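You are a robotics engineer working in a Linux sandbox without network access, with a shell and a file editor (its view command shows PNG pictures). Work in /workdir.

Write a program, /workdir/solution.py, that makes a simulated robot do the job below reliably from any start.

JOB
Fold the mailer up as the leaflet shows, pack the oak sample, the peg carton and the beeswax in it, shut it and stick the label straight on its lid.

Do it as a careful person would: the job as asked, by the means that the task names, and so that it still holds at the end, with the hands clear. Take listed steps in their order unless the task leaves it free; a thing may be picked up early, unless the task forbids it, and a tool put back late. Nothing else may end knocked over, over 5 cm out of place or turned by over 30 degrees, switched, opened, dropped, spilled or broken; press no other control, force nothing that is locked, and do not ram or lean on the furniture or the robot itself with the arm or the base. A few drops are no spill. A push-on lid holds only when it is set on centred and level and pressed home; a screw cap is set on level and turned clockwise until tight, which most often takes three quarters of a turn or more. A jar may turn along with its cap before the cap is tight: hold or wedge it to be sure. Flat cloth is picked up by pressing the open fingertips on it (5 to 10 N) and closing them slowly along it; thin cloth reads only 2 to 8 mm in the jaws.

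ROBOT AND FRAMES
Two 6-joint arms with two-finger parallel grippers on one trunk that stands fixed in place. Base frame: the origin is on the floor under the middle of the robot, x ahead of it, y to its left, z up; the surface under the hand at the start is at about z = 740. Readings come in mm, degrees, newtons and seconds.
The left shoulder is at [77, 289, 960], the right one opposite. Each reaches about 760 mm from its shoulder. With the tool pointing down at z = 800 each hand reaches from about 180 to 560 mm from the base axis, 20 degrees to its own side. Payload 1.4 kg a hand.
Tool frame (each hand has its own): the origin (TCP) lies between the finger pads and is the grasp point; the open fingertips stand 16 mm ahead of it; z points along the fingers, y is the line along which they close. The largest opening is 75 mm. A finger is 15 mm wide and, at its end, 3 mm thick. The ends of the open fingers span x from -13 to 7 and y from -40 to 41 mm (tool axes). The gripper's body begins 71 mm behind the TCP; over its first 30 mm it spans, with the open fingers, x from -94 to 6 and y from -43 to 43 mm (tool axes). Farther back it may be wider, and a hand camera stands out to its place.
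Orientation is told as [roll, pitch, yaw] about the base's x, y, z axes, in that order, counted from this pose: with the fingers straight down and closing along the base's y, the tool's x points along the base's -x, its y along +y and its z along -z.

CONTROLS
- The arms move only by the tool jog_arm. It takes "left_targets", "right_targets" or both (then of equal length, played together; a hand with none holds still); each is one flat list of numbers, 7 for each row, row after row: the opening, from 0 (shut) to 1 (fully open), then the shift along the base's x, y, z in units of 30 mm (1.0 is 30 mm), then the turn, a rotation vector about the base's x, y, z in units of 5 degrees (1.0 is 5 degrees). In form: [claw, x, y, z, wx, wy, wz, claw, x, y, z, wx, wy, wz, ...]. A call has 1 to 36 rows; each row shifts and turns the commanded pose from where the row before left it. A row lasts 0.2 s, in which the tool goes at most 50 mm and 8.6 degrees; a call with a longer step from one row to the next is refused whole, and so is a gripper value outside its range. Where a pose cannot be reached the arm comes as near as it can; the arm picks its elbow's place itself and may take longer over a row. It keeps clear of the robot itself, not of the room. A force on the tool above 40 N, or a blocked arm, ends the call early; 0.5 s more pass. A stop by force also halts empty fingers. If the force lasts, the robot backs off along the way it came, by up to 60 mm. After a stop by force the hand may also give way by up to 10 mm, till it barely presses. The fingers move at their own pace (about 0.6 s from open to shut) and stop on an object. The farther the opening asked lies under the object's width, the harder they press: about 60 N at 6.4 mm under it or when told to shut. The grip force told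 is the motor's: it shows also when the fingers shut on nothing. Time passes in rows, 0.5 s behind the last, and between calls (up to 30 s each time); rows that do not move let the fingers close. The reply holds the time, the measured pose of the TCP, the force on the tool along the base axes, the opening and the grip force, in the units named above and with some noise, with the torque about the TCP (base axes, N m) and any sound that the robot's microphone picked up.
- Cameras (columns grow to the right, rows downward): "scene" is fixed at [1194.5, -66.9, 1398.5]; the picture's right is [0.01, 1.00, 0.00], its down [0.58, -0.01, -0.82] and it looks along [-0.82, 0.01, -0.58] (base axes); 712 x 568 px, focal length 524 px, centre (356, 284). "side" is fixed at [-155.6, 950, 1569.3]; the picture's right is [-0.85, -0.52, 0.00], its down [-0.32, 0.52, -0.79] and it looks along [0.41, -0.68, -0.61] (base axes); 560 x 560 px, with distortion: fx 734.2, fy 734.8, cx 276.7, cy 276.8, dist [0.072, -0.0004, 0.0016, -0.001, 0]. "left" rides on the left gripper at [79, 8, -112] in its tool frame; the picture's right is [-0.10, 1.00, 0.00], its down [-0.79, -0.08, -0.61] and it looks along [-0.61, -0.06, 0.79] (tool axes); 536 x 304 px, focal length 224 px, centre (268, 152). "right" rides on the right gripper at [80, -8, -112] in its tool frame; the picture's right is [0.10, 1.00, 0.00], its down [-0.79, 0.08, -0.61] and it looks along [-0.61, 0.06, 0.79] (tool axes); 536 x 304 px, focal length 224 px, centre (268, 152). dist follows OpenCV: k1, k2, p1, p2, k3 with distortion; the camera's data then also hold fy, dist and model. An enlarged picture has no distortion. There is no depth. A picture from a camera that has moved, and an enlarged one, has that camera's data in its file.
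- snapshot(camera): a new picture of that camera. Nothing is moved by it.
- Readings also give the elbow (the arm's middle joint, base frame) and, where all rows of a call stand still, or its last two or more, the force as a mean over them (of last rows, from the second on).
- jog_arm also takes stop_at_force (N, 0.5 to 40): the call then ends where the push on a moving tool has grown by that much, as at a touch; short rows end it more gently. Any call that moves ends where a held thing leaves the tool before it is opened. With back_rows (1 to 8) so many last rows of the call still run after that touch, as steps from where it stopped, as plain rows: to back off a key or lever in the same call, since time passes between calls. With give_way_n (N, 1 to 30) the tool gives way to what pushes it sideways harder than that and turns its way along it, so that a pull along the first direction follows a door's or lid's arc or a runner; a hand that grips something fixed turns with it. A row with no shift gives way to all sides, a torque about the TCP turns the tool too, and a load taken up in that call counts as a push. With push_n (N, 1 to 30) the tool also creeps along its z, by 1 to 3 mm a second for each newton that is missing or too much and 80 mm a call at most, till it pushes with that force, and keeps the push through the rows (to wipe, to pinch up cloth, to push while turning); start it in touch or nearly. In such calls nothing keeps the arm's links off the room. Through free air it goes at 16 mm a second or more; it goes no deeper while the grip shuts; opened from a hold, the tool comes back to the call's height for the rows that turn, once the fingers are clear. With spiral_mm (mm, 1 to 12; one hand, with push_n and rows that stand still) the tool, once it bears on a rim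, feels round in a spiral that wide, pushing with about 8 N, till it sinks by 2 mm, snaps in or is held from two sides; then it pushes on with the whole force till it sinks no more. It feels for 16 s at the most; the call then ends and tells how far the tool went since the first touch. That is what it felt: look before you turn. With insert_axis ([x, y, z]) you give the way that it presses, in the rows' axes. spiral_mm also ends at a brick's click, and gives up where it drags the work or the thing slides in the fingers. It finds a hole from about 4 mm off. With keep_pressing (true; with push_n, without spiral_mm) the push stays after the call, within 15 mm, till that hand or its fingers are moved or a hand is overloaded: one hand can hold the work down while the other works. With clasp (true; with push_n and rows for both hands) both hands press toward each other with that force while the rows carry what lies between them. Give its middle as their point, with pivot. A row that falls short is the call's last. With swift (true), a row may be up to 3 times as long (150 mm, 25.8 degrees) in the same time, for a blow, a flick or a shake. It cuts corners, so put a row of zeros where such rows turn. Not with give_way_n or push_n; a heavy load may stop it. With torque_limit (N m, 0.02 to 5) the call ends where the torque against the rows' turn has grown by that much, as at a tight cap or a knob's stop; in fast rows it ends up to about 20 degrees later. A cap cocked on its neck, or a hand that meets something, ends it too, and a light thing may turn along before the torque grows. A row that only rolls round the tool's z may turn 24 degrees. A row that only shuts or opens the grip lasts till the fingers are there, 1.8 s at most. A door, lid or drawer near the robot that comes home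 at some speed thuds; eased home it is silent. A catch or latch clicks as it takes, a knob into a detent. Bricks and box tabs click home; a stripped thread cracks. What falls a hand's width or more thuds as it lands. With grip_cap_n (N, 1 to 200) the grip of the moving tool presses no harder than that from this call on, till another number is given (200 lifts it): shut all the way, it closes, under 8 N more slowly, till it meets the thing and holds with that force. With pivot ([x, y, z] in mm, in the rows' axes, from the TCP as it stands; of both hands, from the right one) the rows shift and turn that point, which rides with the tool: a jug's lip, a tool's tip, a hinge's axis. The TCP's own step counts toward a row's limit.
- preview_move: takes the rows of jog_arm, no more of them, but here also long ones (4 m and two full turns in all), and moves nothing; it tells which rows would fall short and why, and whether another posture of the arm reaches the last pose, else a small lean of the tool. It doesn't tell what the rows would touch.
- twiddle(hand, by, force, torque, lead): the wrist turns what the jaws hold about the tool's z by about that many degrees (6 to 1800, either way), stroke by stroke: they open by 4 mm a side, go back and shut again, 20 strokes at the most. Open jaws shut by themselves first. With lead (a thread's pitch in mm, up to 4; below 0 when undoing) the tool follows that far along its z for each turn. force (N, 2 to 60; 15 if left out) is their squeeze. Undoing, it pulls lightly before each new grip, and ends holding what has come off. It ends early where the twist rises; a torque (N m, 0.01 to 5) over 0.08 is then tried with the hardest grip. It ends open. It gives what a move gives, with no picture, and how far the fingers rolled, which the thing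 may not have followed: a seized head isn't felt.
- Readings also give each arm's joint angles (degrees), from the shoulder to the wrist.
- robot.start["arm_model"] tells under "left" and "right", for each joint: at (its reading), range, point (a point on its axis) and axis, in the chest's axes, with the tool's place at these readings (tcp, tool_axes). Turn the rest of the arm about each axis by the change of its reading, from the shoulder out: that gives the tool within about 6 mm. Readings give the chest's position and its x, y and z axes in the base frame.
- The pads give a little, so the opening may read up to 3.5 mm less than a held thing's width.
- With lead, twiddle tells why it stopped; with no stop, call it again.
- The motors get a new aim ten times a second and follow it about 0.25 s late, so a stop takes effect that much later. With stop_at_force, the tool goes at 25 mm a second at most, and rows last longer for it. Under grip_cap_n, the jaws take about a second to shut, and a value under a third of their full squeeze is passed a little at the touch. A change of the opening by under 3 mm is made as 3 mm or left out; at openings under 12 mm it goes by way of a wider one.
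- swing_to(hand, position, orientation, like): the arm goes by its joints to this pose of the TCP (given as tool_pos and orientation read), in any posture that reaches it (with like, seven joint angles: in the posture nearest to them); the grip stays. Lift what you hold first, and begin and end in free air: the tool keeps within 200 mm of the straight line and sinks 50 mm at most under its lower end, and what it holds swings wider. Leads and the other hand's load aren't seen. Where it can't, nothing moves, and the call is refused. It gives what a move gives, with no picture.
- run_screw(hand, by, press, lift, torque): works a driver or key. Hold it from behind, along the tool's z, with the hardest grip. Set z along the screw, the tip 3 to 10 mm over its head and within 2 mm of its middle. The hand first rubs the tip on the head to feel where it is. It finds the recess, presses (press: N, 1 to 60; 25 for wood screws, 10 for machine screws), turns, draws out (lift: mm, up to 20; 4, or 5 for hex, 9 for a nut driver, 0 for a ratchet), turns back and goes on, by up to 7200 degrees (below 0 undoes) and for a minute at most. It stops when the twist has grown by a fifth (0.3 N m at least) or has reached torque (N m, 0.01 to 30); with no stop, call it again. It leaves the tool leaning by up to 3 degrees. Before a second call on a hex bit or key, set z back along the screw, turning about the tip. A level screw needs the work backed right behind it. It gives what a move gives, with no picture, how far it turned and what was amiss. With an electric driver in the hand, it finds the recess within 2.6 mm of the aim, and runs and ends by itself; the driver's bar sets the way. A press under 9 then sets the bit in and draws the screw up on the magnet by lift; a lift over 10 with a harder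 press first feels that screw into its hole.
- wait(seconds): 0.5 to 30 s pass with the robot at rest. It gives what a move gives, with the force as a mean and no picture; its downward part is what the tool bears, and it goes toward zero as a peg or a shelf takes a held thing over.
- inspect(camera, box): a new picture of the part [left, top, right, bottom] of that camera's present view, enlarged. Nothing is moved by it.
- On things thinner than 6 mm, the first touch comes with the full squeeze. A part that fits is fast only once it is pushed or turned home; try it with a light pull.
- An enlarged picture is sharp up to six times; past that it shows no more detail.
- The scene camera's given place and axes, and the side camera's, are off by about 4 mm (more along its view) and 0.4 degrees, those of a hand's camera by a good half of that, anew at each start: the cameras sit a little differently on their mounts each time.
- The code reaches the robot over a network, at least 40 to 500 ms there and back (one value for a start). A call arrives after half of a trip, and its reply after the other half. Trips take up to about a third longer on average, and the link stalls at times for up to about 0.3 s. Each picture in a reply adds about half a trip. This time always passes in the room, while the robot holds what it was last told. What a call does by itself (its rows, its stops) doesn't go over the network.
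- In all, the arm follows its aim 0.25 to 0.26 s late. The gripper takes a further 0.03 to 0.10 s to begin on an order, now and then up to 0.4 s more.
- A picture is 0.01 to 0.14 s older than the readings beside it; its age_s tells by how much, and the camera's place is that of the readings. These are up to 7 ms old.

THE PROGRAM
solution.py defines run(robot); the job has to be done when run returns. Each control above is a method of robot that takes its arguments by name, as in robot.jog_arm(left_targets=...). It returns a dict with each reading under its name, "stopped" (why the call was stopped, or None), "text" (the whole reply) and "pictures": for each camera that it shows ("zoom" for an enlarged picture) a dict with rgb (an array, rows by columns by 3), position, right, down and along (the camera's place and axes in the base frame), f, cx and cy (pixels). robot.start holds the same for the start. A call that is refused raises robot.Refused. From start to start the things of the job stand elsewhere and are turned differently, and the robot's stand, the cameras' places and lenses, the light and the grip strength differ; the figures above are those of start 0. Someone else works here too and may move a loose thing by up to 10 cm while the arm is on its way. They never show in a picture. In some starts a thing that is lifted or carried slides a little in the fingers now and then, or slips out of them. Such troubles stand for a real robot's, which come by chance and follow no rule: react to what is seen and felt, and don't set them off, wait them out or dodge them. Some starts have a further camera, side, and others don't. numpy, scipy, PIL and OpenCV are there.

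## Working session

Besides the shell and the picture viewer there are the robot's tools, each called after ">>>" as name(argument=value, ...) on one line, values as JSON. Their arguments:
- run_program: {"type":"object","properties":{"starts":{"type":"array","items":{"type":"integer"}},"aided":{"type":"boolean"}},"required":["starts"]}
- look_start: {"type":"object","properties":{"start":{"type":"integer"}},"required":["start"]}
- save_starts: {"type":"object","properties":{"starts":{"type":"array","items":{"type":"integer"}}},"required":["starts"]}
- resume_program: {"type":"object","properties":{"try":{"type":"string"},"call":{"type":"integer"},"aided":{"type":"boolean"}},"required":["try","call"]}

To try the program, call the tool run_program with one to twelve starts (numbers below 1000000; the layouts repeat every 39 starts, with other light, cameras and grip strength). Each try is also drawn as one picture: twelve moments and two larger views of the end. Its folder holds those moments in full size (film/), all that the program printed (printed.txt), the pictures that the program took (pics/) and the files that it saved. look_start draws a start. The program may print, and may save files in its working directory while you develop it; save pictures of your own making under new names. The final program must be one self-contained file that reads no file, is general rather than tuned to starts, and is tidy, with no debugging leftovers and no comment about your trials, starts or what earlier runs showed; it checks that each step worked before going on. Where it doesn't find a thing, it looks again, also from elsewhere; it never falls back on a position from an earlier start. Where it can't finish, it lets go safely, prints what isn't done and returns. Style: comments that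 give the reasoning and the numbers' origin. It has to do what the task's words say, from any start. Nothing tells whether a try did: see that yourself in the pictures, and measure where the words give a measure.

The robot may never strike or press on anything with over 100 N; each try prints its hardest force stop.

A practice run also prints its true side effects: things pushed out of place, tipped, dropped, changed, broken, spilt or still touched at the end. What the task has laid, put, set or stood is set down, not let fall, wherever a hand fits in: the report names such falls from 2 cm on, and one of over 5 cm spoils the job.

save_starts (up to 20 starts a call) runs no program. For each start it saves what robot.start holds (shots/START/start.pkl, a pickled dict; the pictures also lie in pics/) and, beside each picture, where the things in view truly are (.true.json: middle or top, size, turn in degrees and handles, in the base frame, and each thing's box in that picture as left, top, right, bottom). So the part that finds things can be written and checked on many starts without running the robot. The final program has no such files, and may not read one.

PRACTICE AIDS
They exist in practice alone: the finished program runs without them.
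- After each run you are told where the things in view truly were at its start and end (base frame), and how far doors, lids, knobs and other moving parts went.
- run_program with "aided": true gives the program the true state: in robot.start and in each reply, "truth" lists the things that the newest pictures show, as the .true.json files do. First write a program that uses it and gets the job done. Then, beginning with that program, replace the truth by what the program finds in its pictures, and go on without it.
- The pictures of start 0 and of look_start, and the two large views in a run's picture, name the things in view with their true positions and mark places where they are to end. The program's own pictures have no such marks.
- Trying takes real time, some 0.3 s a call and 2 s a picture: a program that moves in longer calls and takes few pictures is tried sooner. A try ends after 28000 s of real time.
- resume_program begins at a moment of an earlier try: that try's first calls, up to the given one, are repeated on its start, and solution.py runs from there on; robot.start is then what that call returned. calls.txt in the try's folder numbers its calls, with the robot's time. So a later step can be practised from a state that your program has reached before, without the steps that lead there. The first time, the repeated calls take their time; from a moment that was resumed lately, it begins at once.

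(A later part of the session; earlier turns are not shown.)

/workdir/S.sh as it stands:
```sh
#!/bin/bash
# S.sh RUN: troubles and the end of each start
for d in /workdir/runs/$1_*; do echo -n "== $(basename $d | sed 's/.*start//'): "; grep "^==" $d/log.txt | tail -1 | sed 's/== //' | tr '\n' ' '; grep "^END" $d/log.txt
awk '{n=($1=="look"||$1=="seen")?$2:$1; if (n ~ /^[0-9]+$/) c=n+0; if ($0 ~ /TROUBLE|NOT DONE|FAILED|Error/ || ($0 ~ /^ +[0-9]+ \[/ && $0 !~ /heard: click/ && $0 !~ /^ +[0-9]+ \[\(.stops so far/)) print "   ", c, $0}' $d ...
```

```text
truly, at the start (base frame, mm): mailer middle [263.0, 101.0, 741.0], turned -96.0 degrees; oak sample middle [515.0, 300.0, 748.0], turned -84.0 degrees; mailer inside top [267.0, 100.0, 743.0], turned -96.0 degrees; peg carton middle [315.0, 410.0, 748.0], turned 17.0 degrees; beeswax middle [427.0, 307.0, 748.0], turned -133.0 degrees; label middle [419.0, -313.0, 815.0], turned -119.0 degrees; mailer right outer wall middle [249.0, -26.0, 741.0], turned to -0.0 degrees (shut 90.0, open 0.0); mailer right back ear middle [342.0, -24.0, 741.0], turned to 0.0 degrees (shut 90.0, open 0.0); mailer right wall top middle [245.0, -64.0, 741.0], turned to 0.0 degrees (shut 90.0, open 0.0); mailer left wall top middle [280.0, 266.0, 741.0], turned to 0.0 degrees (shut 90.0, open 0.0); mailer left inner wall middle [284.0, 303.0, 741.0], turned to 0.0 degrees (shut 90.0, open 0.0); mailer left outer wall middle [276.0, 228.0, 741.0], turned to -0.0 degrees (shut 90.0, open 0.0); mailer back wall middle [356.0, 91.0, 741.0], turned to -0.0 degrees (shut 90.0, open 0.0); mailer right front ear middle [159.0, -5.0, 741.0], turned to -0.0 degrees (shut 90.0, open 0.0); mailer right inner wall middle [241.0, -101.0, 741.0], turned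 to 0.0 degrees (shut 90.0, open 0.0); mailer front wall middle [170.0, 111.0, 741.0], turned to -0.0 degrees (shut 90.0, open 0.0)
truly, at the end (base frame, mm): label middle [391.0, -21.0, 810.0], turned -92.0 degrees; mailer right wall top middle [388.0, -90.0, 810.0], turned to 93.1 degrees (shut 90.0, open 0.0); mailer left wall top middle [393.0, 90.0, 810.0], turned to 93.1 degrees (shut 90.0, open 0.0); mailer right outer wall middle [387.0, -93.0, 776.0], turned to 89.6 degrees (shut 90.0, open 0.0); mailer left outer wall middle [393.0, 94.0, 776.0], turned to 89.6 degrees (shut 90.0, open 0.0); mailer right inner wall middle [388.0, -86.0, 776.0], turned to 86.3 degrees (shut 90.0, open 0.0); mailer right lid wing middle [389.0, -80.0, 783.0], turned to 94.1 degrees (shut 90.0, open 0.0); mailer left inner wall middle [393.0, 86.0, 776.0], turned to 86.3 degrees (shut 90.0, open 0.0); mailer left lid wing middle [394.0, 80.0, 783.0], turned to 94.0 degrees (shut 90.0, open 0.0); label feeder middle [448.0, -329.0, 777.0], turned -119.0 degrees; mailer lid middle [391.0, 0.0, 808.0], turned to 91.1 degrees (shut 90.0, open 0.0); mailer front wall middle [331.0, 2.0, 776.0], turned to 89.3 degrees (shut 90.0, open 0.0); mailer back wall middle [449.0, -2.0, 776.0], turned to 91.1 degrees (shut 90.0, open 0.0); mailer leaflet middle [693.0, 307.0, 873.0], turned -84.0 degrees
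truly, parts that move: mailer right outer wall turns from 90 (shut) to 0 (open) degrees: -0 at the start, -4.3 to 90.4 on the way, 89.6 at the end; mailer right back ear turns from 90 (shut) to 0 (open) degrees: 0 at the start, 0 to 172 on the way, 89.5 at the end; mailer right wall top turns from 90 (shut) to 0 (open) degrees: 0 at the start, -1.2 to 97.9 on the way, 93.1 at the end; mailer left wall top turns from 90 (shut) to 0 (open) degrees: 0 at the start, -1 to 97.8 on the way, 93.1 at the end; mailer left inner wall turns from 90 (shut) to 0 (open) degrees: 0 at the start, -0.7 to 104.2 on the way, 86.3 at the end; mailer left outer wall turns from 90 (shut) to 0 (open) degrees: -0 at the start, -4 to 90.4 on the way, 89.6 at the end; mailer back wall turns from 90 (shut) to 0 (open) degrees: -0 at the start, -0.1 to 92.3 on the way, 91.1 at the end; mailer right front ear turns from 90 (shut) to 0 (open) degrees: -0 at the start, -0 to 172 on the way, 90.6 at the end

start 168: the program ran to its end; ended at 1166 s after 675 calls; force stops 1, the hardest at 40 N; side effects: none; picture: runs/080_start168/film.png
truly, at the start (base frame, mm): mailer middle [261.0, -35.0, 741.0], turned -93.0 degrees; oak sample middle [339.0, 271.0, 748.0], turned 152.0 degrees; mailer inside top [265.0, -35.0, 743.0], turned -93.0 degrees; peg carton middle [481.0, 137.0, 748.0], turned 4.0 degrees; beeswax middle [463.0, 258.0, 748.0], turned 60.0 degrees; label middle [379.0, -460.0, 815.0], turned -84.0 degrees; mailer right back ear middle [346.0, -157.0, 741.0], turned to 0.0 degrees (shut 90.0, open 0.0); mailer right outer wall middle [254.0, -163.0, 741.0], turned to -0.0 degrees (shut 90.0, open 0.0); mailer back wall middle [355.0, -41.0, 741.0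], turned to -0.0 degrees (shut 90.0, open 0.0); mailer right wall top middle [251.0, -201.0, 741.0], turned to 0.0 degrees (shut 90.0, open 0.0); mailer right inner wall middle [249.0, -238.0, 741.0], turned to 0.0 degrees (shut 90.0, open 0.0); mailer right lid wing middle [440.0, -153.0, 741.0], turned to 0.0 degrees (shut 90.0, open 0.0); mailer right front ear middle [162.0, -146.0, 741.0], turned to -0.0 degrees (shut 90.0, open 0.0); mailer lid middle [446.0, -46.0, 741.0], turned to -0.0 degrees (shut 90.0, open 0.0); mailer front wall middle [168.0, -30.0, 741.0], turned to 0.0 degrees (shut 90.0, open 0.0); mailer left back ear middle [360.0, 76.0, 741.0], turned to 0.0 degrees (shut 90.0, open 0.0)
truly, at the end (base frame, mm): label middle [387.0, -21.0, 810.0], turned -92.0 degrees; mailer right wall top middle [388.0, -92.0, 810.0], turned to 93.2 degrees (shut 90.0, open 0.0); mailer left wall top middle [390.0, 89.0, 810.0], turned to 93.1 degrees (shut 90.0, open 0.0); mailer right outer wall middle [388.0, -95.0, 776.0], turned to 89.6 degrees (shut 90.0, open 0.0); mailer left outer wall middle [390.0, 92.0, 776.0], turned to 89.6 degrees (shut 90.0, open 0.0); mailer right inner wall middle [388.0, -88.0, 776.0], turned to 86.2 degrees (shut 90.0, open 0.0); mailer right lid wing middle [389.0, -82.0, 783.0], turned to 94.1 degrees (shut 90.0, open 0.0); mailer left inner wall middle [390.0, 85.0, 776.0], turned to 86.3 degrees (shut 90.0, open 0.0); mailer left lid wing middle [391.0, 79.0, 783.0], turned to 92.8 degrees (shut 90.0, open 0.0); mailer lid middle [389.0, -2.0, 808.0], turned to 91.2 degrees (shut 90.0, open 0.0); mailer front wall middle [330.0, -1.0, 776.0], turned to 89.3 degrees (shut 90.0, open 0.0); mailer back wall middle [448.0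, -2.0, 776.0], turned to 91.1 degrees (shut 90.0, open 0.0); label feeder middle [412.0, -457.0, 777.0], turned -84.0 degrees; mailer leaflet middle [654.0, 252.0, 873.0], turned -93.0 degrees
truly, parts that move: mailer right back ear turns from 90 (shut) to 0 (open) degrees: 0 at the start, 0 to 172 on the way, 89.5 at the end; mailer right outer wall turns from 90 (shut) to 0 (open) degrees: -0 at the start, -5.6 to 90.4 on the way, 89.6 at the end; mailer back wall turns from 90 (shut) to 0 (open) degrees: -0 at the start, -0.4 to 92.3 on the way, 91.1 at the end; mailer right wall top turns from 90 (shut) to 0 (open) degrees: 0 at the start, -1.5 to 98.2 on the way, 93.2 at the end; mailer right inner wall turns from 90 (shut) to 0 (open) degrees: 0 at the start, -1.1 to 100.7 on the way, 86.2 at the end; mailer right lid wing turns from 90 (shut) to 0 (open) degrees: 0 at the start, 0 to 172 on the way, 94.1 at the end; mailer right front ear turns from 90 (shut) to 0 (open) degrees: -0 at the start, -0 to 172 on the way, 90.7 at the end; mailer lid turns from 90 (shut) to 0 (open) degrees: -0 at the start, -64.2 to 91.3 on the way, 91.2 at the end

start 169: the program ran to its end; ended at 1213 s after 694 calls; force stops 0; side effects: none; picture: runs/080_start169/film.png
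truly, at the start (base frame, mm): mailer middle [428.0, -89.0, 741.0], turned -120.0 degrees; oak sample middle [493.0, 318.0, 748.0], turned 53.0 degrees; mailer inside top [432.0, -91.0, 743.0], turned -120.0 degrees; peg carton middle [447.0, 157.0, 748.0], turned -123.0 degrees; beeswax middle [322.0, 268.0, 748.0], turned 103.0 degrees; label middle [386.0, -508.0, 815.0], turned -81.0 degrees; label feeder middle [418.0, -503.0, 777.0], turned -81.0 degrees; mailer left front ear middle [407.0, 58.0, 741.0], turned to -0.0 degrees (shut 90.0, open 0.0); mailer front wall middle [348.0, -42.0, 741.0], turned to 0.0 degrees (shut 90.0, open 0.0); mailer left outer wall middle [492.0, 22.0, 741.0], turned to -0.0 degrees (shut 90.0, open 0.0); mailer left wall top middle [512.0, 54.0, 741.0], turned to 0.0 degrees (shut 90.0, open 0.0); mailer left inner wall middle [530.0, 87.0, 741.0], turned to 0.0 degrees (shut 90.0, open 0.0); mailer right inner wall middle [326.0, -265.0, 741.0], turned to 0.0 degrees (shut 90.0, open 0.0); mailer right front ear middle [290.0, -143.0, 741.0], turned to -0.0 degrees (shut 90.0, open 0.0); mailer right wall top middle [345.0, -232.0, 741.0], turned to 0.0 degrees (shut 90.0, open 0.0); mailer left back ear middle [566.0, -35.0, 741.0], turned to 0.0 degrees (shut 90.0, open 0.0)
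truly, at the end (base frame, mm): label middle [386.0, -18.0, 810.0], turned 89.0 degrees; mailer right wall top middle [387.0, -88.0, 810.0], turned to 93.0 degrees (shut 90.0, open 0.0); mailer left wall top middle [393.0, 92.0, 810.0], turned to 93.0 degrees (shut 90.0, open 0.0); mailer right outer wall middle [386.0, -92.0, 776.0], turned to 89.6 degrees (shut 90.0, open 0.0); mailer left outer wall middle [393.0, 95.0, 776.0], turned to 89.6 degrees (shut 90.0, open 0.0); mailer right inner wall middle [387.0, -85.0, 776.0], turned to 86.4 degrees (shut 90.0, open 0.0); mailer right lid wing middle [388.0, -79.0, 783.0], turned to 93.4 degrees (shut 90.0, open 0.0); mailer left inner wall middle [393.0, 88.0, 776.0], turned to 86.4 degrees (shut 90.0, open 0.0); mailer left lid wing middle [394.0, 82.0, 783.0], turned to 94.1 degrees (shut 90.0, open 0.0); mailer lid middle [390.0, 2.0, 808.0], turned to 91.4 degrees (shut 90.0, open 0.0); mailer front wall middle [330.0, 4.0, 776.0], turned to 89.4 degrees (shut 90.0, open 0.0); mailer back wall middle [448.0, 0.0, 776.0], turned to 90.7 degrees (shut 90.0, open 0.0); label feeder middle [418.0, -503.0, 777.0], turned -81.0 degrees; mailer leaflet middle [784.0, 178.0, 873.0], turned -94.0 degrees
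truly, parts that move: mailer left front ear turns from 90 (shut) to 0 (open) degrees: -0 at the start, -0 to 172 on the way, 89.5 at the end; mailer front wall turns from 90 (shut) to 0 (open) degrees: 0 at the start, -1 to 92.3 on the way, 89.4 at the end; mailer left outer wall turns from 90 (shut) to 0 (open) degrees: -0 at the start, -3.5 to 90.4 on the way, 89.6 at the end; mailer left wall top turns from 90 (shut) to 0 (open) degrees: 0 at the start, -0.8 to 98.2 on the way, 93 at the end; mailer left inner wall turns from 90 (shut) to 0 (open) degrees: 0 at the start, -0.5 to 105.6 on the way, 86.4 at the end; mailer right inner wall turns from 90 (shut) to 0 (open) degrees: 0 at the start, -0.3 to 107.2 on the way, 86.4 at the end; mailer right front ear turns from 90 (shut) to 0 (open) degrees: -0 at the start, -0 to 172 on the way, 89.7 at the end; mailer right wall top turns from 90 (shut) to 0 (open) degrees: 0 at the start, -0.6 to 98.3 on the way, 93 at the end

start 170: the program ran to its end; ended at 1150 s after 704 calls; force stops 0; side effects: none; picture: runs/080_start170/film.png
truly, at the start (base frame, mm): mailer middle [433.0, 96.0, 741.0], turned -151.0 degrees; oak sample middle [646.0, 362.0, 748.0], turned 124.0 degrees; mailer inside top [435.0, 92.0, 743.0], turned -151.0 degrees; peg carton middle [445.0, 480.0, 748.0], turned 18.0 degrees; beeswax middle [354.0, 279.0, 748.0], turned 148.0 degrees; label middle [488.0, -312.0, 815.0], turned -98.0 degrees; mailer right inner wall middle [256.0, -3.0, 741.0], turned to -0.0 degrees (shut 90.0, open 0.0); mailer right wall top middle [288.0, 15.0, 741.0], turned to -0.0 degrees (shut 90.0, open 0.0); mailer right back ear middle [376.0, -41.0, 741.0], turned to 0.0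 degrees (shut 90.0, open 0.0); mailer right outer wall middle [321.0, 34.0, 741.0], turned to -0.0 degrees (shut 90.0, open 0.0); mailer right lid wing middle [429.0, -119.0, 741.0], turned to 0.0 degrees (shut 90.0, open 0.0); mailer right front ear middle [287.0, 120.0, 741.0], turned to -0.0 degrees (shut 90.0, open 0.0); mailer front wall middle [388.0, 177.0, 741.0], turned to 0.0 degrees (shut 90.0, open 0.0); mailer back wall middle [479.0, 14.0, 741.0], turned to -0.0 degrees (shut 90.0, open 0.0); mailer left front ear middle [491.0, 233.0, 741.0], turned to -0.0 degrees (shut 90.0, open 0.0); mailer lid middle [523.0, -66.0, 741.0], turned to -0.0 degrees (shut 90.0, open 0.0)
truly, at the end (base frame, mm): label middle [398.0, -20.0, 810.0], turned -92.0 degrees; mailer right wall top middle [389.0, -85.0, 810.0], turned to 93.1 degrees (shut 90.0, open 0.0); mailer left wall top middle [395.0, 95.0, 810.0], turned to 93.1 degrees (shut 90.0, open 0.0); mailer right outer wall middle [389.0, -89.0, 776.0], turned to 89.6 degrees (shut 90.0, open 0.0); mailer left outer wall middle [395.0, 98.0, 776.0], turned to 89.6 degrees (shut 90.0, open 0.0); mailer right inner wall middle [389.0, -82.0, 776.0], turned to 86.3 degrees (shut 90.0, open 0.0); mailer right lid wing middle [390.0, -75.0, 783.0], turned to 94.0 degrees (shut 90.0, open 0.0); mailer left inner wall middle [395.0, 91.0, 776.0], turned to 86.3 degrees (shut 90.0, open 0.0); mailer left lid wing middle [396.0, 85.0, 783.0], turned to 93.1 degrees (shut 90.0, open 0.0); label feeder middle [521.0, -317.0, 777.0], turned -98.0 degrees; mailer lid middle [392.0, 5.0, 808.0], turned to 91.1 degrees (shut 90.0, open 0.0); mailer front wall middle [333.0, 7.0, 776.0], turned to 89.3 degrees (shut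 90.0, open 0.0); mailer back wall middle [450.0, 3.0, 776.0], turned to 91.1 degrees (shut 90.0, open 0.0); mailer leaflet middle [811.0, 359.0, 873.0], turned -90.0 degrees
truly, parts that move: mailer right inner wall turns from 90 (shut) to 0 (open) degrees: -0 at the start, -1.2 to 102.2 on the way, 86.3 at the end; mailer right wall top turns from 90 (shut) to 0 (open) degrees: -0 at the start, -1.6 to 98.3 on the way, 93.1 at the end; mailer right back ear turns from 90 (shut) to 0 (open) degrees: 0 at the start, 0 to 172 on the way, 90 at the end; mailer right outer wall turns from 90 (shut) to 0 (open) degrees: -0 at the start, -5.7 to 90.4 on the way, 89.6 at the end; mailer right lid wing turns from 90 (shut) to 0 (open) degrees: 0 at the start, 0 to 172 on the way, 94 at the end; mailer right front ear turns from 90 (shut) to 0 (open) degrees: -0 at the start, -0 to 172 on the way, 89.9 at the end; mailer front wall turns from 90 (shut) to 0 (open) degrees: 0 at the start, -1.2 to 92.3 on the way, 89.3 at the end; mailer back wall turns from 90 (shut) to 0 (open) degrees: -0 at the start, -0.3 to 92.3 on the way, 91.1 at the end
Trying to make room: stopped in row 8 (left hand): the held thing left the tool; the commanded pose is now the measured one

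start 171: the program ran to its end; ended at 1006 s after 641 calls; force stops 1, the hardest at 40 N; side effects: none; picture: runs/080_start171/film.png
truly, at the start (base frame, mm): mailer middle [338.0, -95.0, 741.0], turned -109.0 degrees; oak sample middle [497.0, 258.0, 748.0], turned -14.0 degrees; mailer inside top [342.0, -97.0, 743.0], turned -109.0 degrees; peg carton middle [363.0, 281.0, 748.0], turned 0.0 degrees; beeswax middle [386.0, 187.0, 748.0], turned -5.0 degrees; label middle [460.0, -405.0, 815.0], turned -112.0 degrees; mailer left inner wall middle [404.0, 97.0, 741.0], turned to 0.0 degrees (shut 90.0, open 0.0); mailer left wall top middle [392.0, 61.0, 741.0], turned to 0.0 degrees (shut 90.0, open 0.0); mailer left outer wall middle [380.0, 26.0, 741.0], turned to -0.0 degrees (shut 90.0, open 0.0); mailer left front ear middle [289.0, 45.0, 741.0], turned to -0.0 degrees (shut 90.0, open 0.0); mailer right outer wall middle [296.0, -216.0, 741.0], turned to -0.0 degrees (shut 90.0, open 0.0); mailer right front ear middle [213.0, -175.0, 741.0], turned to -0.0 degrees (shut 90.0, open 0.0); mailer right wall top middle [284.0, -252.0, 741.0], turned to 0.0 degrees (shut 90.0, open 0.0); mailer front wall middle [250.0, -65.0, 741.0], turned to 0.0 degrees (shut 90.0, open 0.0); mailer right back ear middle [387.0, -235.0, 741.0], turned to 0.0 degrees (shut 90.0, open 0.0); mailer right inner wall middle [272.0, -287.0, 741.0], turned to 0.0 degrees (shut 90.0, open 0.0)
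truly, at the end (base frame, mm): mailer middle [383.0, 2.0, 741.0], turned -92.0 degrees; label middle [379.0, -18.0, 810.0], turned -92.0 degrees; mailer right wall top middle [379.0, -88.0, 810.0], turned to 93.1 degrees (shut 90.0, open 0.0); mailer left wall top middle [387.0, 93.0, 810.0], turned to 93.1 degrees (shut 90.0, open 0.0); mailer right outer wall middle [379.0, -91.0, 776.0], turned to 89.6 degrees (shut 90.0, open 0.0); mailer left outer wall middle [387.0, 96.0, 776.0], turned to 89.6 degrees (shut 90.0, open 0.0); mailer right inner wall middle [380.0, -84.0, 776.0], turned to 86.3 degrees (shut 90.0, open 0.0); mailer right lid wing middle [381.0, -79.0, 782.0], turned to 91.9 degrees (shut 90.0, open 0.0); mailer left inner wall middle [386.0, 89.0, 776.0], turned to 86.3 degrees (shut 90.0, open 0.0); mailer left lid wing middle [387.0, 83.0, 783.0], turned to 92.4 degrees (shut 90.0, open 0.0); mailer lid middle [383.0, 2.0, 808.0], turned to 91.2 degrees (shut 90.0, open 0.0); mailer front wall middle [324.0, 5.0, 776.0], turned to 89.3 degrees (shut 90.0, open 0.0); mailer back wall middle [441.0, 0.0, 776.0], turned to 91.1 degrees (shut 90.0, open 0.0); label feeder middle [490.0, -417.0, 777.0], turned -112.0 degrees; mailer leaflet middle [752.0, 257.0, 873.0], turned -90.0 degrees
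truly, parts that move: mailer left inner wall turns from 90 (shut) to 0 (open) degrees: 0 at the start, -0.9 to 102.7 on the way, 86.3 at the end; mailer left wall top turns from 90 (shut) to 0 (open) degrees: 0 at the start, -1.2 to 98.2 on the way, 93.1 at the end; mailer left outer wall turns from 90 (shut) to 0 (open) degrees: -0 at the start, -4.8 to 90.4 on the way, 89.6 at the end; mailer left front ear turns from 90 (shut) to 0 (open) degrees: -0 at the start, -0 to 172 on the way, 89.5 at the end; mailer right outer wall turns from 90 (shut) to 0 (open) degrees: -0 at the start, -2.5 to 90.4 on the way, 89.6 at the end; mailer right front ear turns from 90 (shut) to 0 (open) degrees: -0 at the start, -0 to 172 on the way, 89.5 at the end; mailer right wall top turns from 90 (shut) to 0 (open) degrees: 0 at the start, -0.2 to 98.1 on the way, 93.1 at the end; mailer front wall turns from 90 (shut) to 0 (open) degrees: 0 at the start, -1.2 to 92.3 on the way, 89.3 at the end

start 172: the program ran to its end; ended at 1322 s after 712 calls; force stops 1, the hardest at 40 N; side effects: none; picture: runs/080_start172/film.png
truly, at the start (base frame, mm): mailer middle [424.0, -99.0, 741.0], turned -89.0 degrees; oak sample middle [545.0, 312.0, 748.0], turned -171.0 degrees; mailer inside top [428.0, -99.0, 743.0], turned -89.0 degrees; peg carton middle [301.0, 313.0, 748.0], turned -142.0 degrees; beeswax middle [489.0, 189.0, 748.0], turned -122.0 degrees; label middle [284.0, -401.0, 815.0], turned -88.0 degrees; mailer front wall middle [331.0, -101.0, 741.0], turned to 0.0 degrees (shut 90.0, open 0.0); mailer left front ear middle [330.0, 16.0, 741.0], turned to -0.0 degrees (shut 90.0, open 0.0); mailer right front ear middle [335.0, -217.0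, 741.0], turned to -0.0 degrees (shut 90.0, open 0.0); mailer left outer wall middle [422.0, 29.0, 741.0], turned to -0.0 degrees (shut 90.0, open 0.0); mailer right outer wall middle [427.0, -227.0, 741.0], turned to -0.0 degrees (shut 90.0, open 0.0); mailer left wall top middle [421.0, 67.0, 741.0], turned to 0.0 degrees (shut 90.0, open 0.0); mailer back wall middle [518.0, -97.0, 741.0], turned to -0.0 degrees (shut 90.0, open 0.0); mailer right wall top middle [428.0, -265.0, 741.0], turned to 0.0 degrees (shut 90.0, open 0.0); mailer left inner wall middle [420.0, 104.0, 741.0], turned to 0.0 degrees (shut 90.0, open 0.0); mailer left back ear middle [514.0, 19.0, 741.0], turned to 0.0 degrees (shut 90.0, open 0.0)
truly, at the end (base frame, mm): label middle [383.0, -23.0, 810.0], turned -91.0 degrees; mailer right wall top middle [385.0, -90.0, 810.0], turned to 93.0 degrees (shut 90.0, open 0.0); mailer left wall top middle [388.0, 90.0, 810.0], turned to 93.1 degrees (shut 90.0, open 0.0); mailer right outer wall middle [385.0, -93.0, 776.0], turned to 89.6 degrees (shut 90.0, open 0.0); mailer left outer wall middle [388.0, 94.0, 776.0], turned to 89.6 degrees (shut 90.0, open 0.0); mailer right inner wall middle [385.0, -86.0, 776.0], turned to 86.4 degrees (shut 90.0, open 0.0); mailer left inner wall middle [388.0, 87.0, 776.0], turned to 86.3 degrees (shut 90.0, open 0.0); mailer right lid wing middle [387.0, -80.0, 783.0], turned to 94.5 degrees (shut 90.0, open 0.0); mailer left lid wing middle [389.0, 80.0, 783.0], turned to 94.3 degrees (shut 90.0, open 0.0); label feeder middle [317.0, -400.0, 777.0], turned -88.0 degrees; mailer lid middle [387.0, 0.0, 808.0], turned to 91.1 degrees (shut 90.0, open 0.0); mailer front wall middle [327.0, 1.0, 776.0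], turned to 89.3 degrees (shut 90.0, open 0.0); mailer leaflet middle [741.0, 241.0, 873.0], turned -88.0 degrees
truly, parts that move: mailer front wall turns from 90 (shut) to 0 (open) degrees: 0 at the start, -1 to 92.3 on the way, 89.3 at the end; mailer left front ear turns from 90 (shut) to 0 (open) degrees: -0 at the start, -0 to 172 on the way, 89.5 at the end; mailer right front ear turns from 90 (shut) to 0 (open) degrees: -0 at the start, -0 to 172 on the way, 89.5 at the end; mailer left outer wall turns from 90 (shut) to 0 (open) degrees: -0 at the start, -3.6 to 90.4 on the way, 89.6 at the end; mailer right outer wall turns from 90 (shut) to 0 (open) degrees: -0 at the start, -4 to 90.4 on the way, 89.6 at the end; mailer left wall top turns from 90 (shut) to 0 (open) degrees: 0 at the start, -0.7 to 98.2 on the way, 93.1 at the end; mailer back wall turns from 90 (shut) to 0 (open) degrees: -0 at the start, -0.1 to 92.3 on the way, 91.1 at the end; mailer right wall top turns from 90 (shut) to 0 (open) degrees: 0 at the start, -1.1 to 98.2 on the way, 93 at the end
Trying to pack the peg carton: a pose is out of reach
```

```bash
cd /workdir; ./S.sh 080 170 10
```

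```text
== 165: stick the label done at call 713 t=1249 END 713 1249.1 cpu 42 wall 2141 MB 310
== 166: stick the label done at call 627 t=1171 END 627 1171.2 cpu 41 wall 1993 MB 283
== 167: stick the label done at call 675 t=1240 END 675 1240.3 cpu 47 wall 2075 MB 392
== 168: stick the label done at call 675 t=1166 END 675 1165.8 cpu 49 wall 2002 MB 657
== 169: stick the label done at call 694 t=1213 END 694 1213.2 cpu 48 wall 1982 MB 413
== 170: stick the label done at call 704 t=1149 END 704 1149.4 cpu 45 wall 1915 MB 384
 40 40 ['stopped in row 8 (left hand): the held thing left the tool; the commanded pose is now the measured one', ('stopped in row 8 (left hand)', 'the held thing left th
 40 TROUBLE make room stopped in row 8 (left hand): the held thing left the tool; the commanded pose is now the measured one
== 171: stick the label done at call 641 t=1006 END 641 1005.5 cpu 44 wall 1787 MB 380
 359 359 ['stopped in row 6 (left hand): the force on the tool passed its limit at 40 N (the readings are from after the stop); the commanded pose is now the measured one
== 172: stick the label done at call 712 t=1322 END 712 1321.6 cpu 47 wall 2135 MB 359
 390 390 ['stopped in row 5 (left hand): the force on the tool passed its limit at 40 N (the readings are from after the stop); the commanded pose is now the measured one
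 494 494 ["left hand out of reach, approached as far as the arm can: row 2 (row 2: the arm would meet the robot's body; short by 4.0 mm and 1.0 degrees)", ('stops so far'
 495 495 ["left hand out of reach, approached as far as the arm can: row 1 (row 1: the arm would meet the robot's body; short by 14.0 mm and 2.0 degrees)", ('stops so far
 495 TROUBLE pack the peg carton a pose is out of reach
 496 496 ["left hand out of reach, approached as far as the arm can: row 1 (row 1: the arm would meet the robot's body; short by 4.0 mm and 1.0 degrees)", ('stops so far'
== 195: stick the label done at call 660 t=1285 END 660 1285.0 cpu 46 wall 2138 MB 528
 372 372 ['stopped in row 5 (left hand): the force on the tool passed its limit at 40 N (the readings are from after the stop); the commanded pose is now the measured one
== 198: fold the left front ear done at call 442 t=633 END 1214 1877.7 cpu 126 wall 2389 MB 846
 224 TROUBLE fold the right back ear the mailer could not be brought within reach
 711 TROUBLE crease the right flap the mailer could not be brought within reach
 996 TROUBLE crease the right flap the mailer could not be brought within reach
 1194 TROUBLE crease the right flap the card is not in the jaws
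 1207 TROUBLE crease the right flap the card is not in the jaws
 1214 FAILED crease the right flap could not crease the right flap
== 234: stick the label done at call 675 t=1143 END 675 1143.1 cpu 47 wall 1926 MB 511
 315 315 ["right hand out of reach, approached as far as the arm can: row 12 (row 12: the arm would meet the robot's body; short by 5.0 mm and 2.0 degrees)"]
 453 453 ['stopped in row 5 (left hand): the held thing left the tool; the commanded pose is now the measured one', ('stopped in row 5 (left hand)', 'the held thing left 
 453 TROUBLE pack the peg carton stopped in row 5 (left hand): the held thing left the tool; the commanded pose is now the measured one
== 237: crease the left flap done at call 378 t=705 END 438 821.9 cpu 52 wall 1145 MB 418
 303 303 ['stopped in row 14 (right hand): the force on the tool passed its limit at 60 N (the readings are from after the stop); the commanded pose is now the measured o
 303 TROUBLE crease the right flap stopped in row 14 (right hand): the force on the tool passed its limit at 60 N (the readings are from after the stop); the commanded po
 323 323 ['stopped in row 2 (right hand): the force on the tool passed its limit at 79 N (the readings are from after the stop); the commanded pose is now the measured on
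 411 411 ["right hand out of reach, approached as far as the arm can: row 15 (row 15: the arm would meet the robot's body; short by 11.0 mm and 5.0 degrees)", ('stops so 
 411 TROUBLE crease the front wall a pose is out of reach
 418 418 ["right hand out of reach, approached as far as the arm can: row 14 (row 14: the arm would meet the robot's body; short by 11.0 mm and 5.0 degrees)", ('stops so 
 418 TROUBLE crease the front wall a pose is out of reach
 425 425 ["right hand out of reach, approached as far as the arm can: row 15 (row 15: the arm would meet the robot's body; short by 10.0 mm and 5.0 degrees)", ('stops so 
 425 TROUBLE crease the front wall a pose is out of reach
 432 432 ["right hand out of reach, approached as far as the arm can: row 13 (row 13: the arm would meet the robot's body; short by 5.0 mm and 6.0 degrees)", ('stops so f
```

```bash
cd /workdir; grep -v "^way" runs/080_start198/log.txt | cut -c1-190 | sed -n 1,150p | grep -v "seen"
```

```text
learnt scene [np.float64(0.92)] 438
learnt side [np.float64(0.63)] 392
learnt right [np.float64(0.8)] 267
learnt left [np.float64(0.88)] 289
blank 0.8864974
learnt scene [np.float64(0.92)] 438
learnt side [np.float64(0.74)] 436
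learnt left [np.float64(0.78)] 240
learnt right [np.float64(0.71)] 301
learnt left [np.float64(0.0), np.float64(0.0)] 0
learnt right [np.float64(0.77)] 88
learnt left [np.float64(0.88)] 188
learnt right [np.float64(0.9)] 301
learnt left [np.float64(0.88)] 217
learnt right [np.float64(0.76)] 231
learnt left [np.float64(0.83)] 196
learnt right [np.float64(0.94)] 186
learnt left [np.float64(0.8)] 333
learnt right [np.float64(0.88)] 285
learnt left [np.float64(0.91)] 212
learnt right [np.float64(0.91)] 187
learnt left [np.float64(0.8)] 323
learnt right [np.float64(0.94)] 197
lies {'ears': array([ 324.5,   30.6, -110.4]), 'box': array([375.6, -90.6, -82.6]), 'lid': array([389.9,  -0.5, -90. ]), 'crease the left flap': array([ 345.7,   -0.3, -121.4]), 'crease the 
== look round done at call 27 t=37
36 t=52 gripped: l [ -28 -197    2] err[-1 -3 -4] w52.8 g11 F[-1  0  2] M=456,-129,741,-101,0 
39 t=59 set: l [-356 -258    3] err[-2 -6 -3] w52.8 g10 F[0 1 3] M=456,-129,741,-101,0 
56 t=81 gripped: l [-385 -105    7] err[0 3 0] w51.7 g10 F[ 0 -1  1] M=456,-129,741,-101,0 
61 t=87 set: l [-417  -43    7] err[ 0 -3  0] w51.7 g10 F[ 1 -2  5] M=456,-129,741,-101,0 
69 t=101 pushed free: l [-169 -207    8] err[5 8 2] w0.0 g42 F[-1 -6  2] M=456,-129,741,-101,0 
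81 t=116 gripped: l [-151 -172    4] err[-1 -2 -3] w49.0 g15 F[-3 -5  1] M=456,-129,741,-101,0 
84 t=122 set: l [-427 -190    4] err[ 1 -5 -2] w49.0 g13 F[ 1 -2  4] M=456,-129,741,-101,0 
== make room done at call 88 t=127
stroke right 743.0 443-195j -> [ 386.8 -126.7 -101.3]
   look 96 555/617 [ 447.5 -122.9 -100.4]  | M=448,-125,742,-100,0 
stroke right 740.0 503-299j -> [ 441.2  -68.6 -101.6]
   look 103 605/678 [ 443.1  -70.6 -101.1]  | M=443,-73,742,-101,0 
stroke left 740.0 411+147j -> [ 453.6  -65.9 -105.7]
   look 112 558/656 [ 451.2  -71.  -107.7]  | M=451,-73,742,-108,0 
stroke right 740.0 537-245j -> [ 440.9  -45.8 -110. ]
   look 119 597/685 [ 429.8  -56.3 -102.5]  | M=430,-59,742,-102,0 
stroke right 740.0 456-274j -> [ 421.3  -46.1 -107.2]
   look 126 610/668 [ 428.4  -49.1 -103.2]  | M=428,-51,742,-103,0 
stroke right 740.0 527-216j -> [ 375.1    1.4 -120.4]
   look 133 565/617 [338.4 -23.4 -81.2]  | M=338,-26,742,-81,0 
stroke left 740.0 235+170j -> [366.1  -0.8 -95.6]
   look 140 601/656 [370.5 -10.5 -91.1]  | M=370,-13,742,-91,0 
stroke right 740.0 502-153j -> [ 307.8   27.6 -108.2]
   look 147 22/637 [273.1  14.2 -81.5]  | M=274,-9,742,-68,0 
   look 147 488/630 [274.3  -4.8 -68.3]  | M=274,-9,742,-68,0 
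stroke right 740.0 415-124j -> [255.3  38.6 -64.4]
   look 154 453/664 [254.   39.9 -62. ]  | M=254,36,742,-62,0 
stroke left 740.0 353+274j -> [263.3  32.5 -68.7]
   look 161 467/656 [264.6  27.4 -69.9]  | M=265,24,742,-70,0 
stroke right 740.0 404-142j -> [258.   25.6 -72.9]
   look 169 454/623 [258.5  27.4 -72.7]  | M=259,24,742,-73,0 
stroke right 740.0 389-103j -> [258.8  34.1 -71.4]
   look 176 473/649 [258.5  31.7 -71.7]  | M=259,28,742,-71,0 
stroke left 740.0 395+245j -> [260.5  29.5 -73.3]
   look 183 454/651 [261.3  28.  -74.1]  | M=261,24,742,-74,0 
stroke right 740.0 389-105j -> [255.7  36.4 -74.3]
   look 191 471/643 [257.1  35.2 -74.1]  | M=257,31,742,-74,0 
stroke left 740.0 403+243j -> [256.5  29.6 -75.5]
   look 198 458/660 [257.5  31.8 -75.4]  | M=258,28,742,-75,0 
stroke right 740.0 488-73j -> [258.   34.7 -73.8]
   look 205 427/633 [257.1  35.4 -73.4]  | M=257,31,742,-73,0 
stroke left 740.0 400+245j -> [258.1  31.8 -75. ]
   look 214 448/648 [258.5  28.2 -76.1]  | M=259,24,742,-76,0 
stroke right 740.0 381-109j -> [259.3  34.9 -74.8]
   look 224 476/642 [258.5  33.6 -74.6]  | M=259,30,742,-74,0 
TROUBLE fold the right back ear the mailer could not be brought within reach
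   look 230 401/679 [258.5  32.9 -74.6]  | M=259,30,742,-74,0 
stroke right 740.0 491-69j -> [259.1  35.8 -72.9]
   look 236 411/602 [258.7  38.  -72.4]  | M=259,34,742,-72,0 
stroke left 740.0 398+250j -> [257.8  27.9 -74.8]
   look 243 446/642 [259.6  27.1 -76.1]  | M=260,23,742,-76,0 
stroke left 740.0 356+195j -> [255.2  18.4 -75.3]
   look 249 485/656 [254.5  20.8 -74.7]  | M=255,17,742,-74,0 
stroke right 740.0 380-114j -> [255.1  27.5 -73.4]
   look 258 478/635 [253.6  32.  -72. ]  | M=254,28,742,-72,0 
stroke left 740.0 392+245j -> [255.7  29.8 -73.7]
   look 265 456/644 [256.9  27.8 -74.9]  | M=257,24,742,-75,0 
stroke right 740.0 382-107j -> [257.5  34.5 -73.6]
   look 272 474/635 [256.3  35.6 -73.3]  | M=257,31,742,-73,0 
stroke left 740.0 399+245j -> [255.1  25.5 -75.8]
   look 279 453/640 [256.8  23.4 -77.4]  | M=257,19,742,-77,0 
stroke left 740.0 305+201j -> [255.9  13.3 -77.2]
   look 286 493/671 [255.9  18.2 -77.3]  | M=256,14,742,-77,0 
stroke left 740.0 413+218j -> [260.9  11.5 -82. ]
   look 292 468/626 [274.5  20.2 -82.8]  | M=275,16,742,-83,0 
stroke left 740.0 450+204j -> [284.2   1.9 -94.5]
   look 298 566/648 [315.7  20.6 -95.8]  | M=316,17,742,-96,0 
stroke left 740.0 418+174j -> [ 323.   -15.  -102.8]
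   look 304 572/642 [ 336.2   18.3 -101. ]  | M=337,14,742,-101,0 lbe=2
stroke right 740.0 441-145j -> [ 314.1   34.3 -107.3]
   look 314 601/692 [ 319.    36.2 -107.8]  | M=319,32,742,-107,0 
   look 320 160/169 [ 319.8   35.8 -107.7]  | M=319,32,741,-107,0 lbe=2
324 t=465 edge: r [142  88   1] err[-2  0  2] w32.3 g2 F[ 3  2 -1] M=319,32,741,-107,0 lbe=2
326 t=467 top: r [137  87  23] err[-2 -1 -1] w32.1 g2 F[ 1  3 -2] M=319,32,741,-107,0 rbe=23 lbe=2
   look 329 165/170 [ 319.6   36.2 -107.5] rbe=4 | M=319,32,741,-107,0 rbe=5 lbe=2
332 t=472 edge: r [142  89   1] err[-2  1  1] w32.5 g2 F[ 7 -2  0] M=319,32,741,-107,0 rbe=4 lbe=2
334 t=478 top: r [48 88  9] err[2 0 1] w31.9 g0 F[ 1 -1  7] M=319,32,741,-107,0 rbe=172 lbe=2
   look 337 178/218 [ 319.5   35.6 -107.5] rbe=91 | M=319,32,741,-107,0 lbe=2 rbe=91
== fold the right back ear done at call 341 t=488
347 t=501 pinched: r [ 85 109  46] err[-3  3  1] w2.1 g55 F[ 1 -1  0] M=321,36,742,-107,0 rbe=89
349 t=503 dragged: r [ 94 108  46] err[-6  1  2] w2.1 g55 F[-4  1  0] M=323,32,742,-110,0 rbe=89 lbe=2
   look 356 621/713 [ 323.1   34.5 -110.1] rbe=91 | M=324,30,742,-110,0 lbe=2
   look 362 34/158 [ 323.2   34.7 -110.1] rbe=91 | M=324,30,741,-110,0 lbe=2
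   look 362 40/157 [ 326.5   36.  -109.8] rbe=91 | M=324,30,741,-110,0 lbe=2
   look 362 40/157 [ 326.5   36.  -109.8] rbe=91 | M=324,30,741,-110,0 lbe=2
   look 362 40/157 [ 326.5   36.  -109.8] rbe=91 | M=324,30,741,-110,0 lbe=2
   look 362 40/157 [ 326.5   36.  -109.8] rbe=91 | M=324,30,741,-110,0 lbe=2
367 t=529 edge: r [144 -89   1] err[ 0 -1  1] w32.1 g2 F[ 2  2 -1] M=324,30,741,-110,0 lbe=2
369 t=531 top: r [140 -89  24] err[ 1 -1  0] w32.1 g2 F[-2  2 -2] M=324,30,741,-110,0 rfe=24 lbe=2
   look 372 37/168 [ 326.    36.8 -109.6] rfe=3 rbe=91 | M=324,30,741,-110,0 rfe=6 lbe=2
   look 372 38/168 [ 325.    37.6 -109.7] rfe=3 rbe=91 | M=324,30,741,-110,0 rfe=6 lbe=2
   look 372 38/168 [ 325.    37.6 -109.7] rfe=3 rbe=91 | M=324,30,741,-110,0 rfe=6 lbe=2
   look 372 38/168 [ 325.    37.6 -109.7] rfe=3 rbe=91 | M=324,30,741,-110,0 rfe=6 lbe=2
   look 372 38/168 [ 325.    37.6 -109.7] rfe=3 rbe=91 | M=324,30,741,-110,0 rfe=6 lbe=2
378 t=542 edge: r [117 -80   6] err[-27   8   6] w32.1 g0 F[-2  2 -1] M=324,30,741,-110,0 rfe=3 lbe=2
380 t=548 top: r [ 47 -86   6] err[ 1  2 -2] w31.9 g0 F[ 3 -3  3] M=324,30,741,-110,0 rfe=5 lbe=2
   look 383 113/298 [ 323.5   36.3 -110.3] rfe=93 rbe=91 | M=324,30,741,-110,0 rfe=5 lbe=2
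== fold the right front ear done at call 387 t=559
   look 392 153/163 [ 324.1   35.3 -110.4] rfe=93 rbe=91 | M=324,30,741,-110,0 lbe=2 rbe=89
397 t=572 edge: l [-142   89    1] err[2 1 1] w31.9 g2 F[-4  8 -3] M=324,30,741,-110,0 lbe=2 rbe=89
399 t=574 top: l [-135   87   23] err[ 4 -1  0] w31.9 g2 F[ 0 -6 -1] M=324,30,741,-110,0 lbe=26 rbe=89
   look 402 163/172 [ 324.3   35.1 -110.4] rfe=93 rbe=91 lbe=7 | M=324,30,741,-110,0 lbe=7 rbe=89
407 t=581 edge: l [-142   87    1] err[ 1 -1  1] w32.1 g2 F[-4  5 -1] M=324,30,741,-110,0 lbe=5 rbe=89
409 t=586 top: l [-47  88   9] err[0 0 1] w31.5 g0 F[-1  5  6] M=324,30,741,-110,0 lbe=172 rbe=89 rfe=5
   look 412 201/239 [ 324.2   35.3 -110.3] rfe=93 rbe=91 lbe=92 | M=324,30,741,-110,0 rbe=89 lbe=91 rfe=5
== fold the left back ear done at call 416 t=597
   look 421 119/153 [ 324.7   34.8 -110.3] rfe=93 rbe=91 lfe=2 lbe=92 | M=324,31,741,-110,0 rfe=5 rbe=89
424 t=609 edge: l [-142  -88    1] err[1 0 1] w31.9 g2 F[-5  1  0] M=324,31,741,-110,0 rfe=5 rbe=89
426 t=611 top: l [-138  -88   22] err[1 0 0] w31.9 g2 F[-3  0 -3] M=324,31,741,-110,0 lfe=22 rfe=5 rbe=89
   look 429 118/152 [ 324.9   34.7 -110.3] rfe=93 rbe=91 lfe=6 lbe=92 | M=324,31,741,-110,0 lfe=4 rfe=5 rbe=89
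433 t=617 edge: l [-142  -87    1] err[1 1 1] w32.3 g2 F[-4  3  0] M=324,31,741,-110,0 lfe=4 rfe=5 rbe=89
435 t=622 top: l [-47 -86  10] err[0 2 2] w31.7 g0 F[-2  1  9] M=324,31,741,-110,0 lfe=172 rfe=5 rbe=89
```

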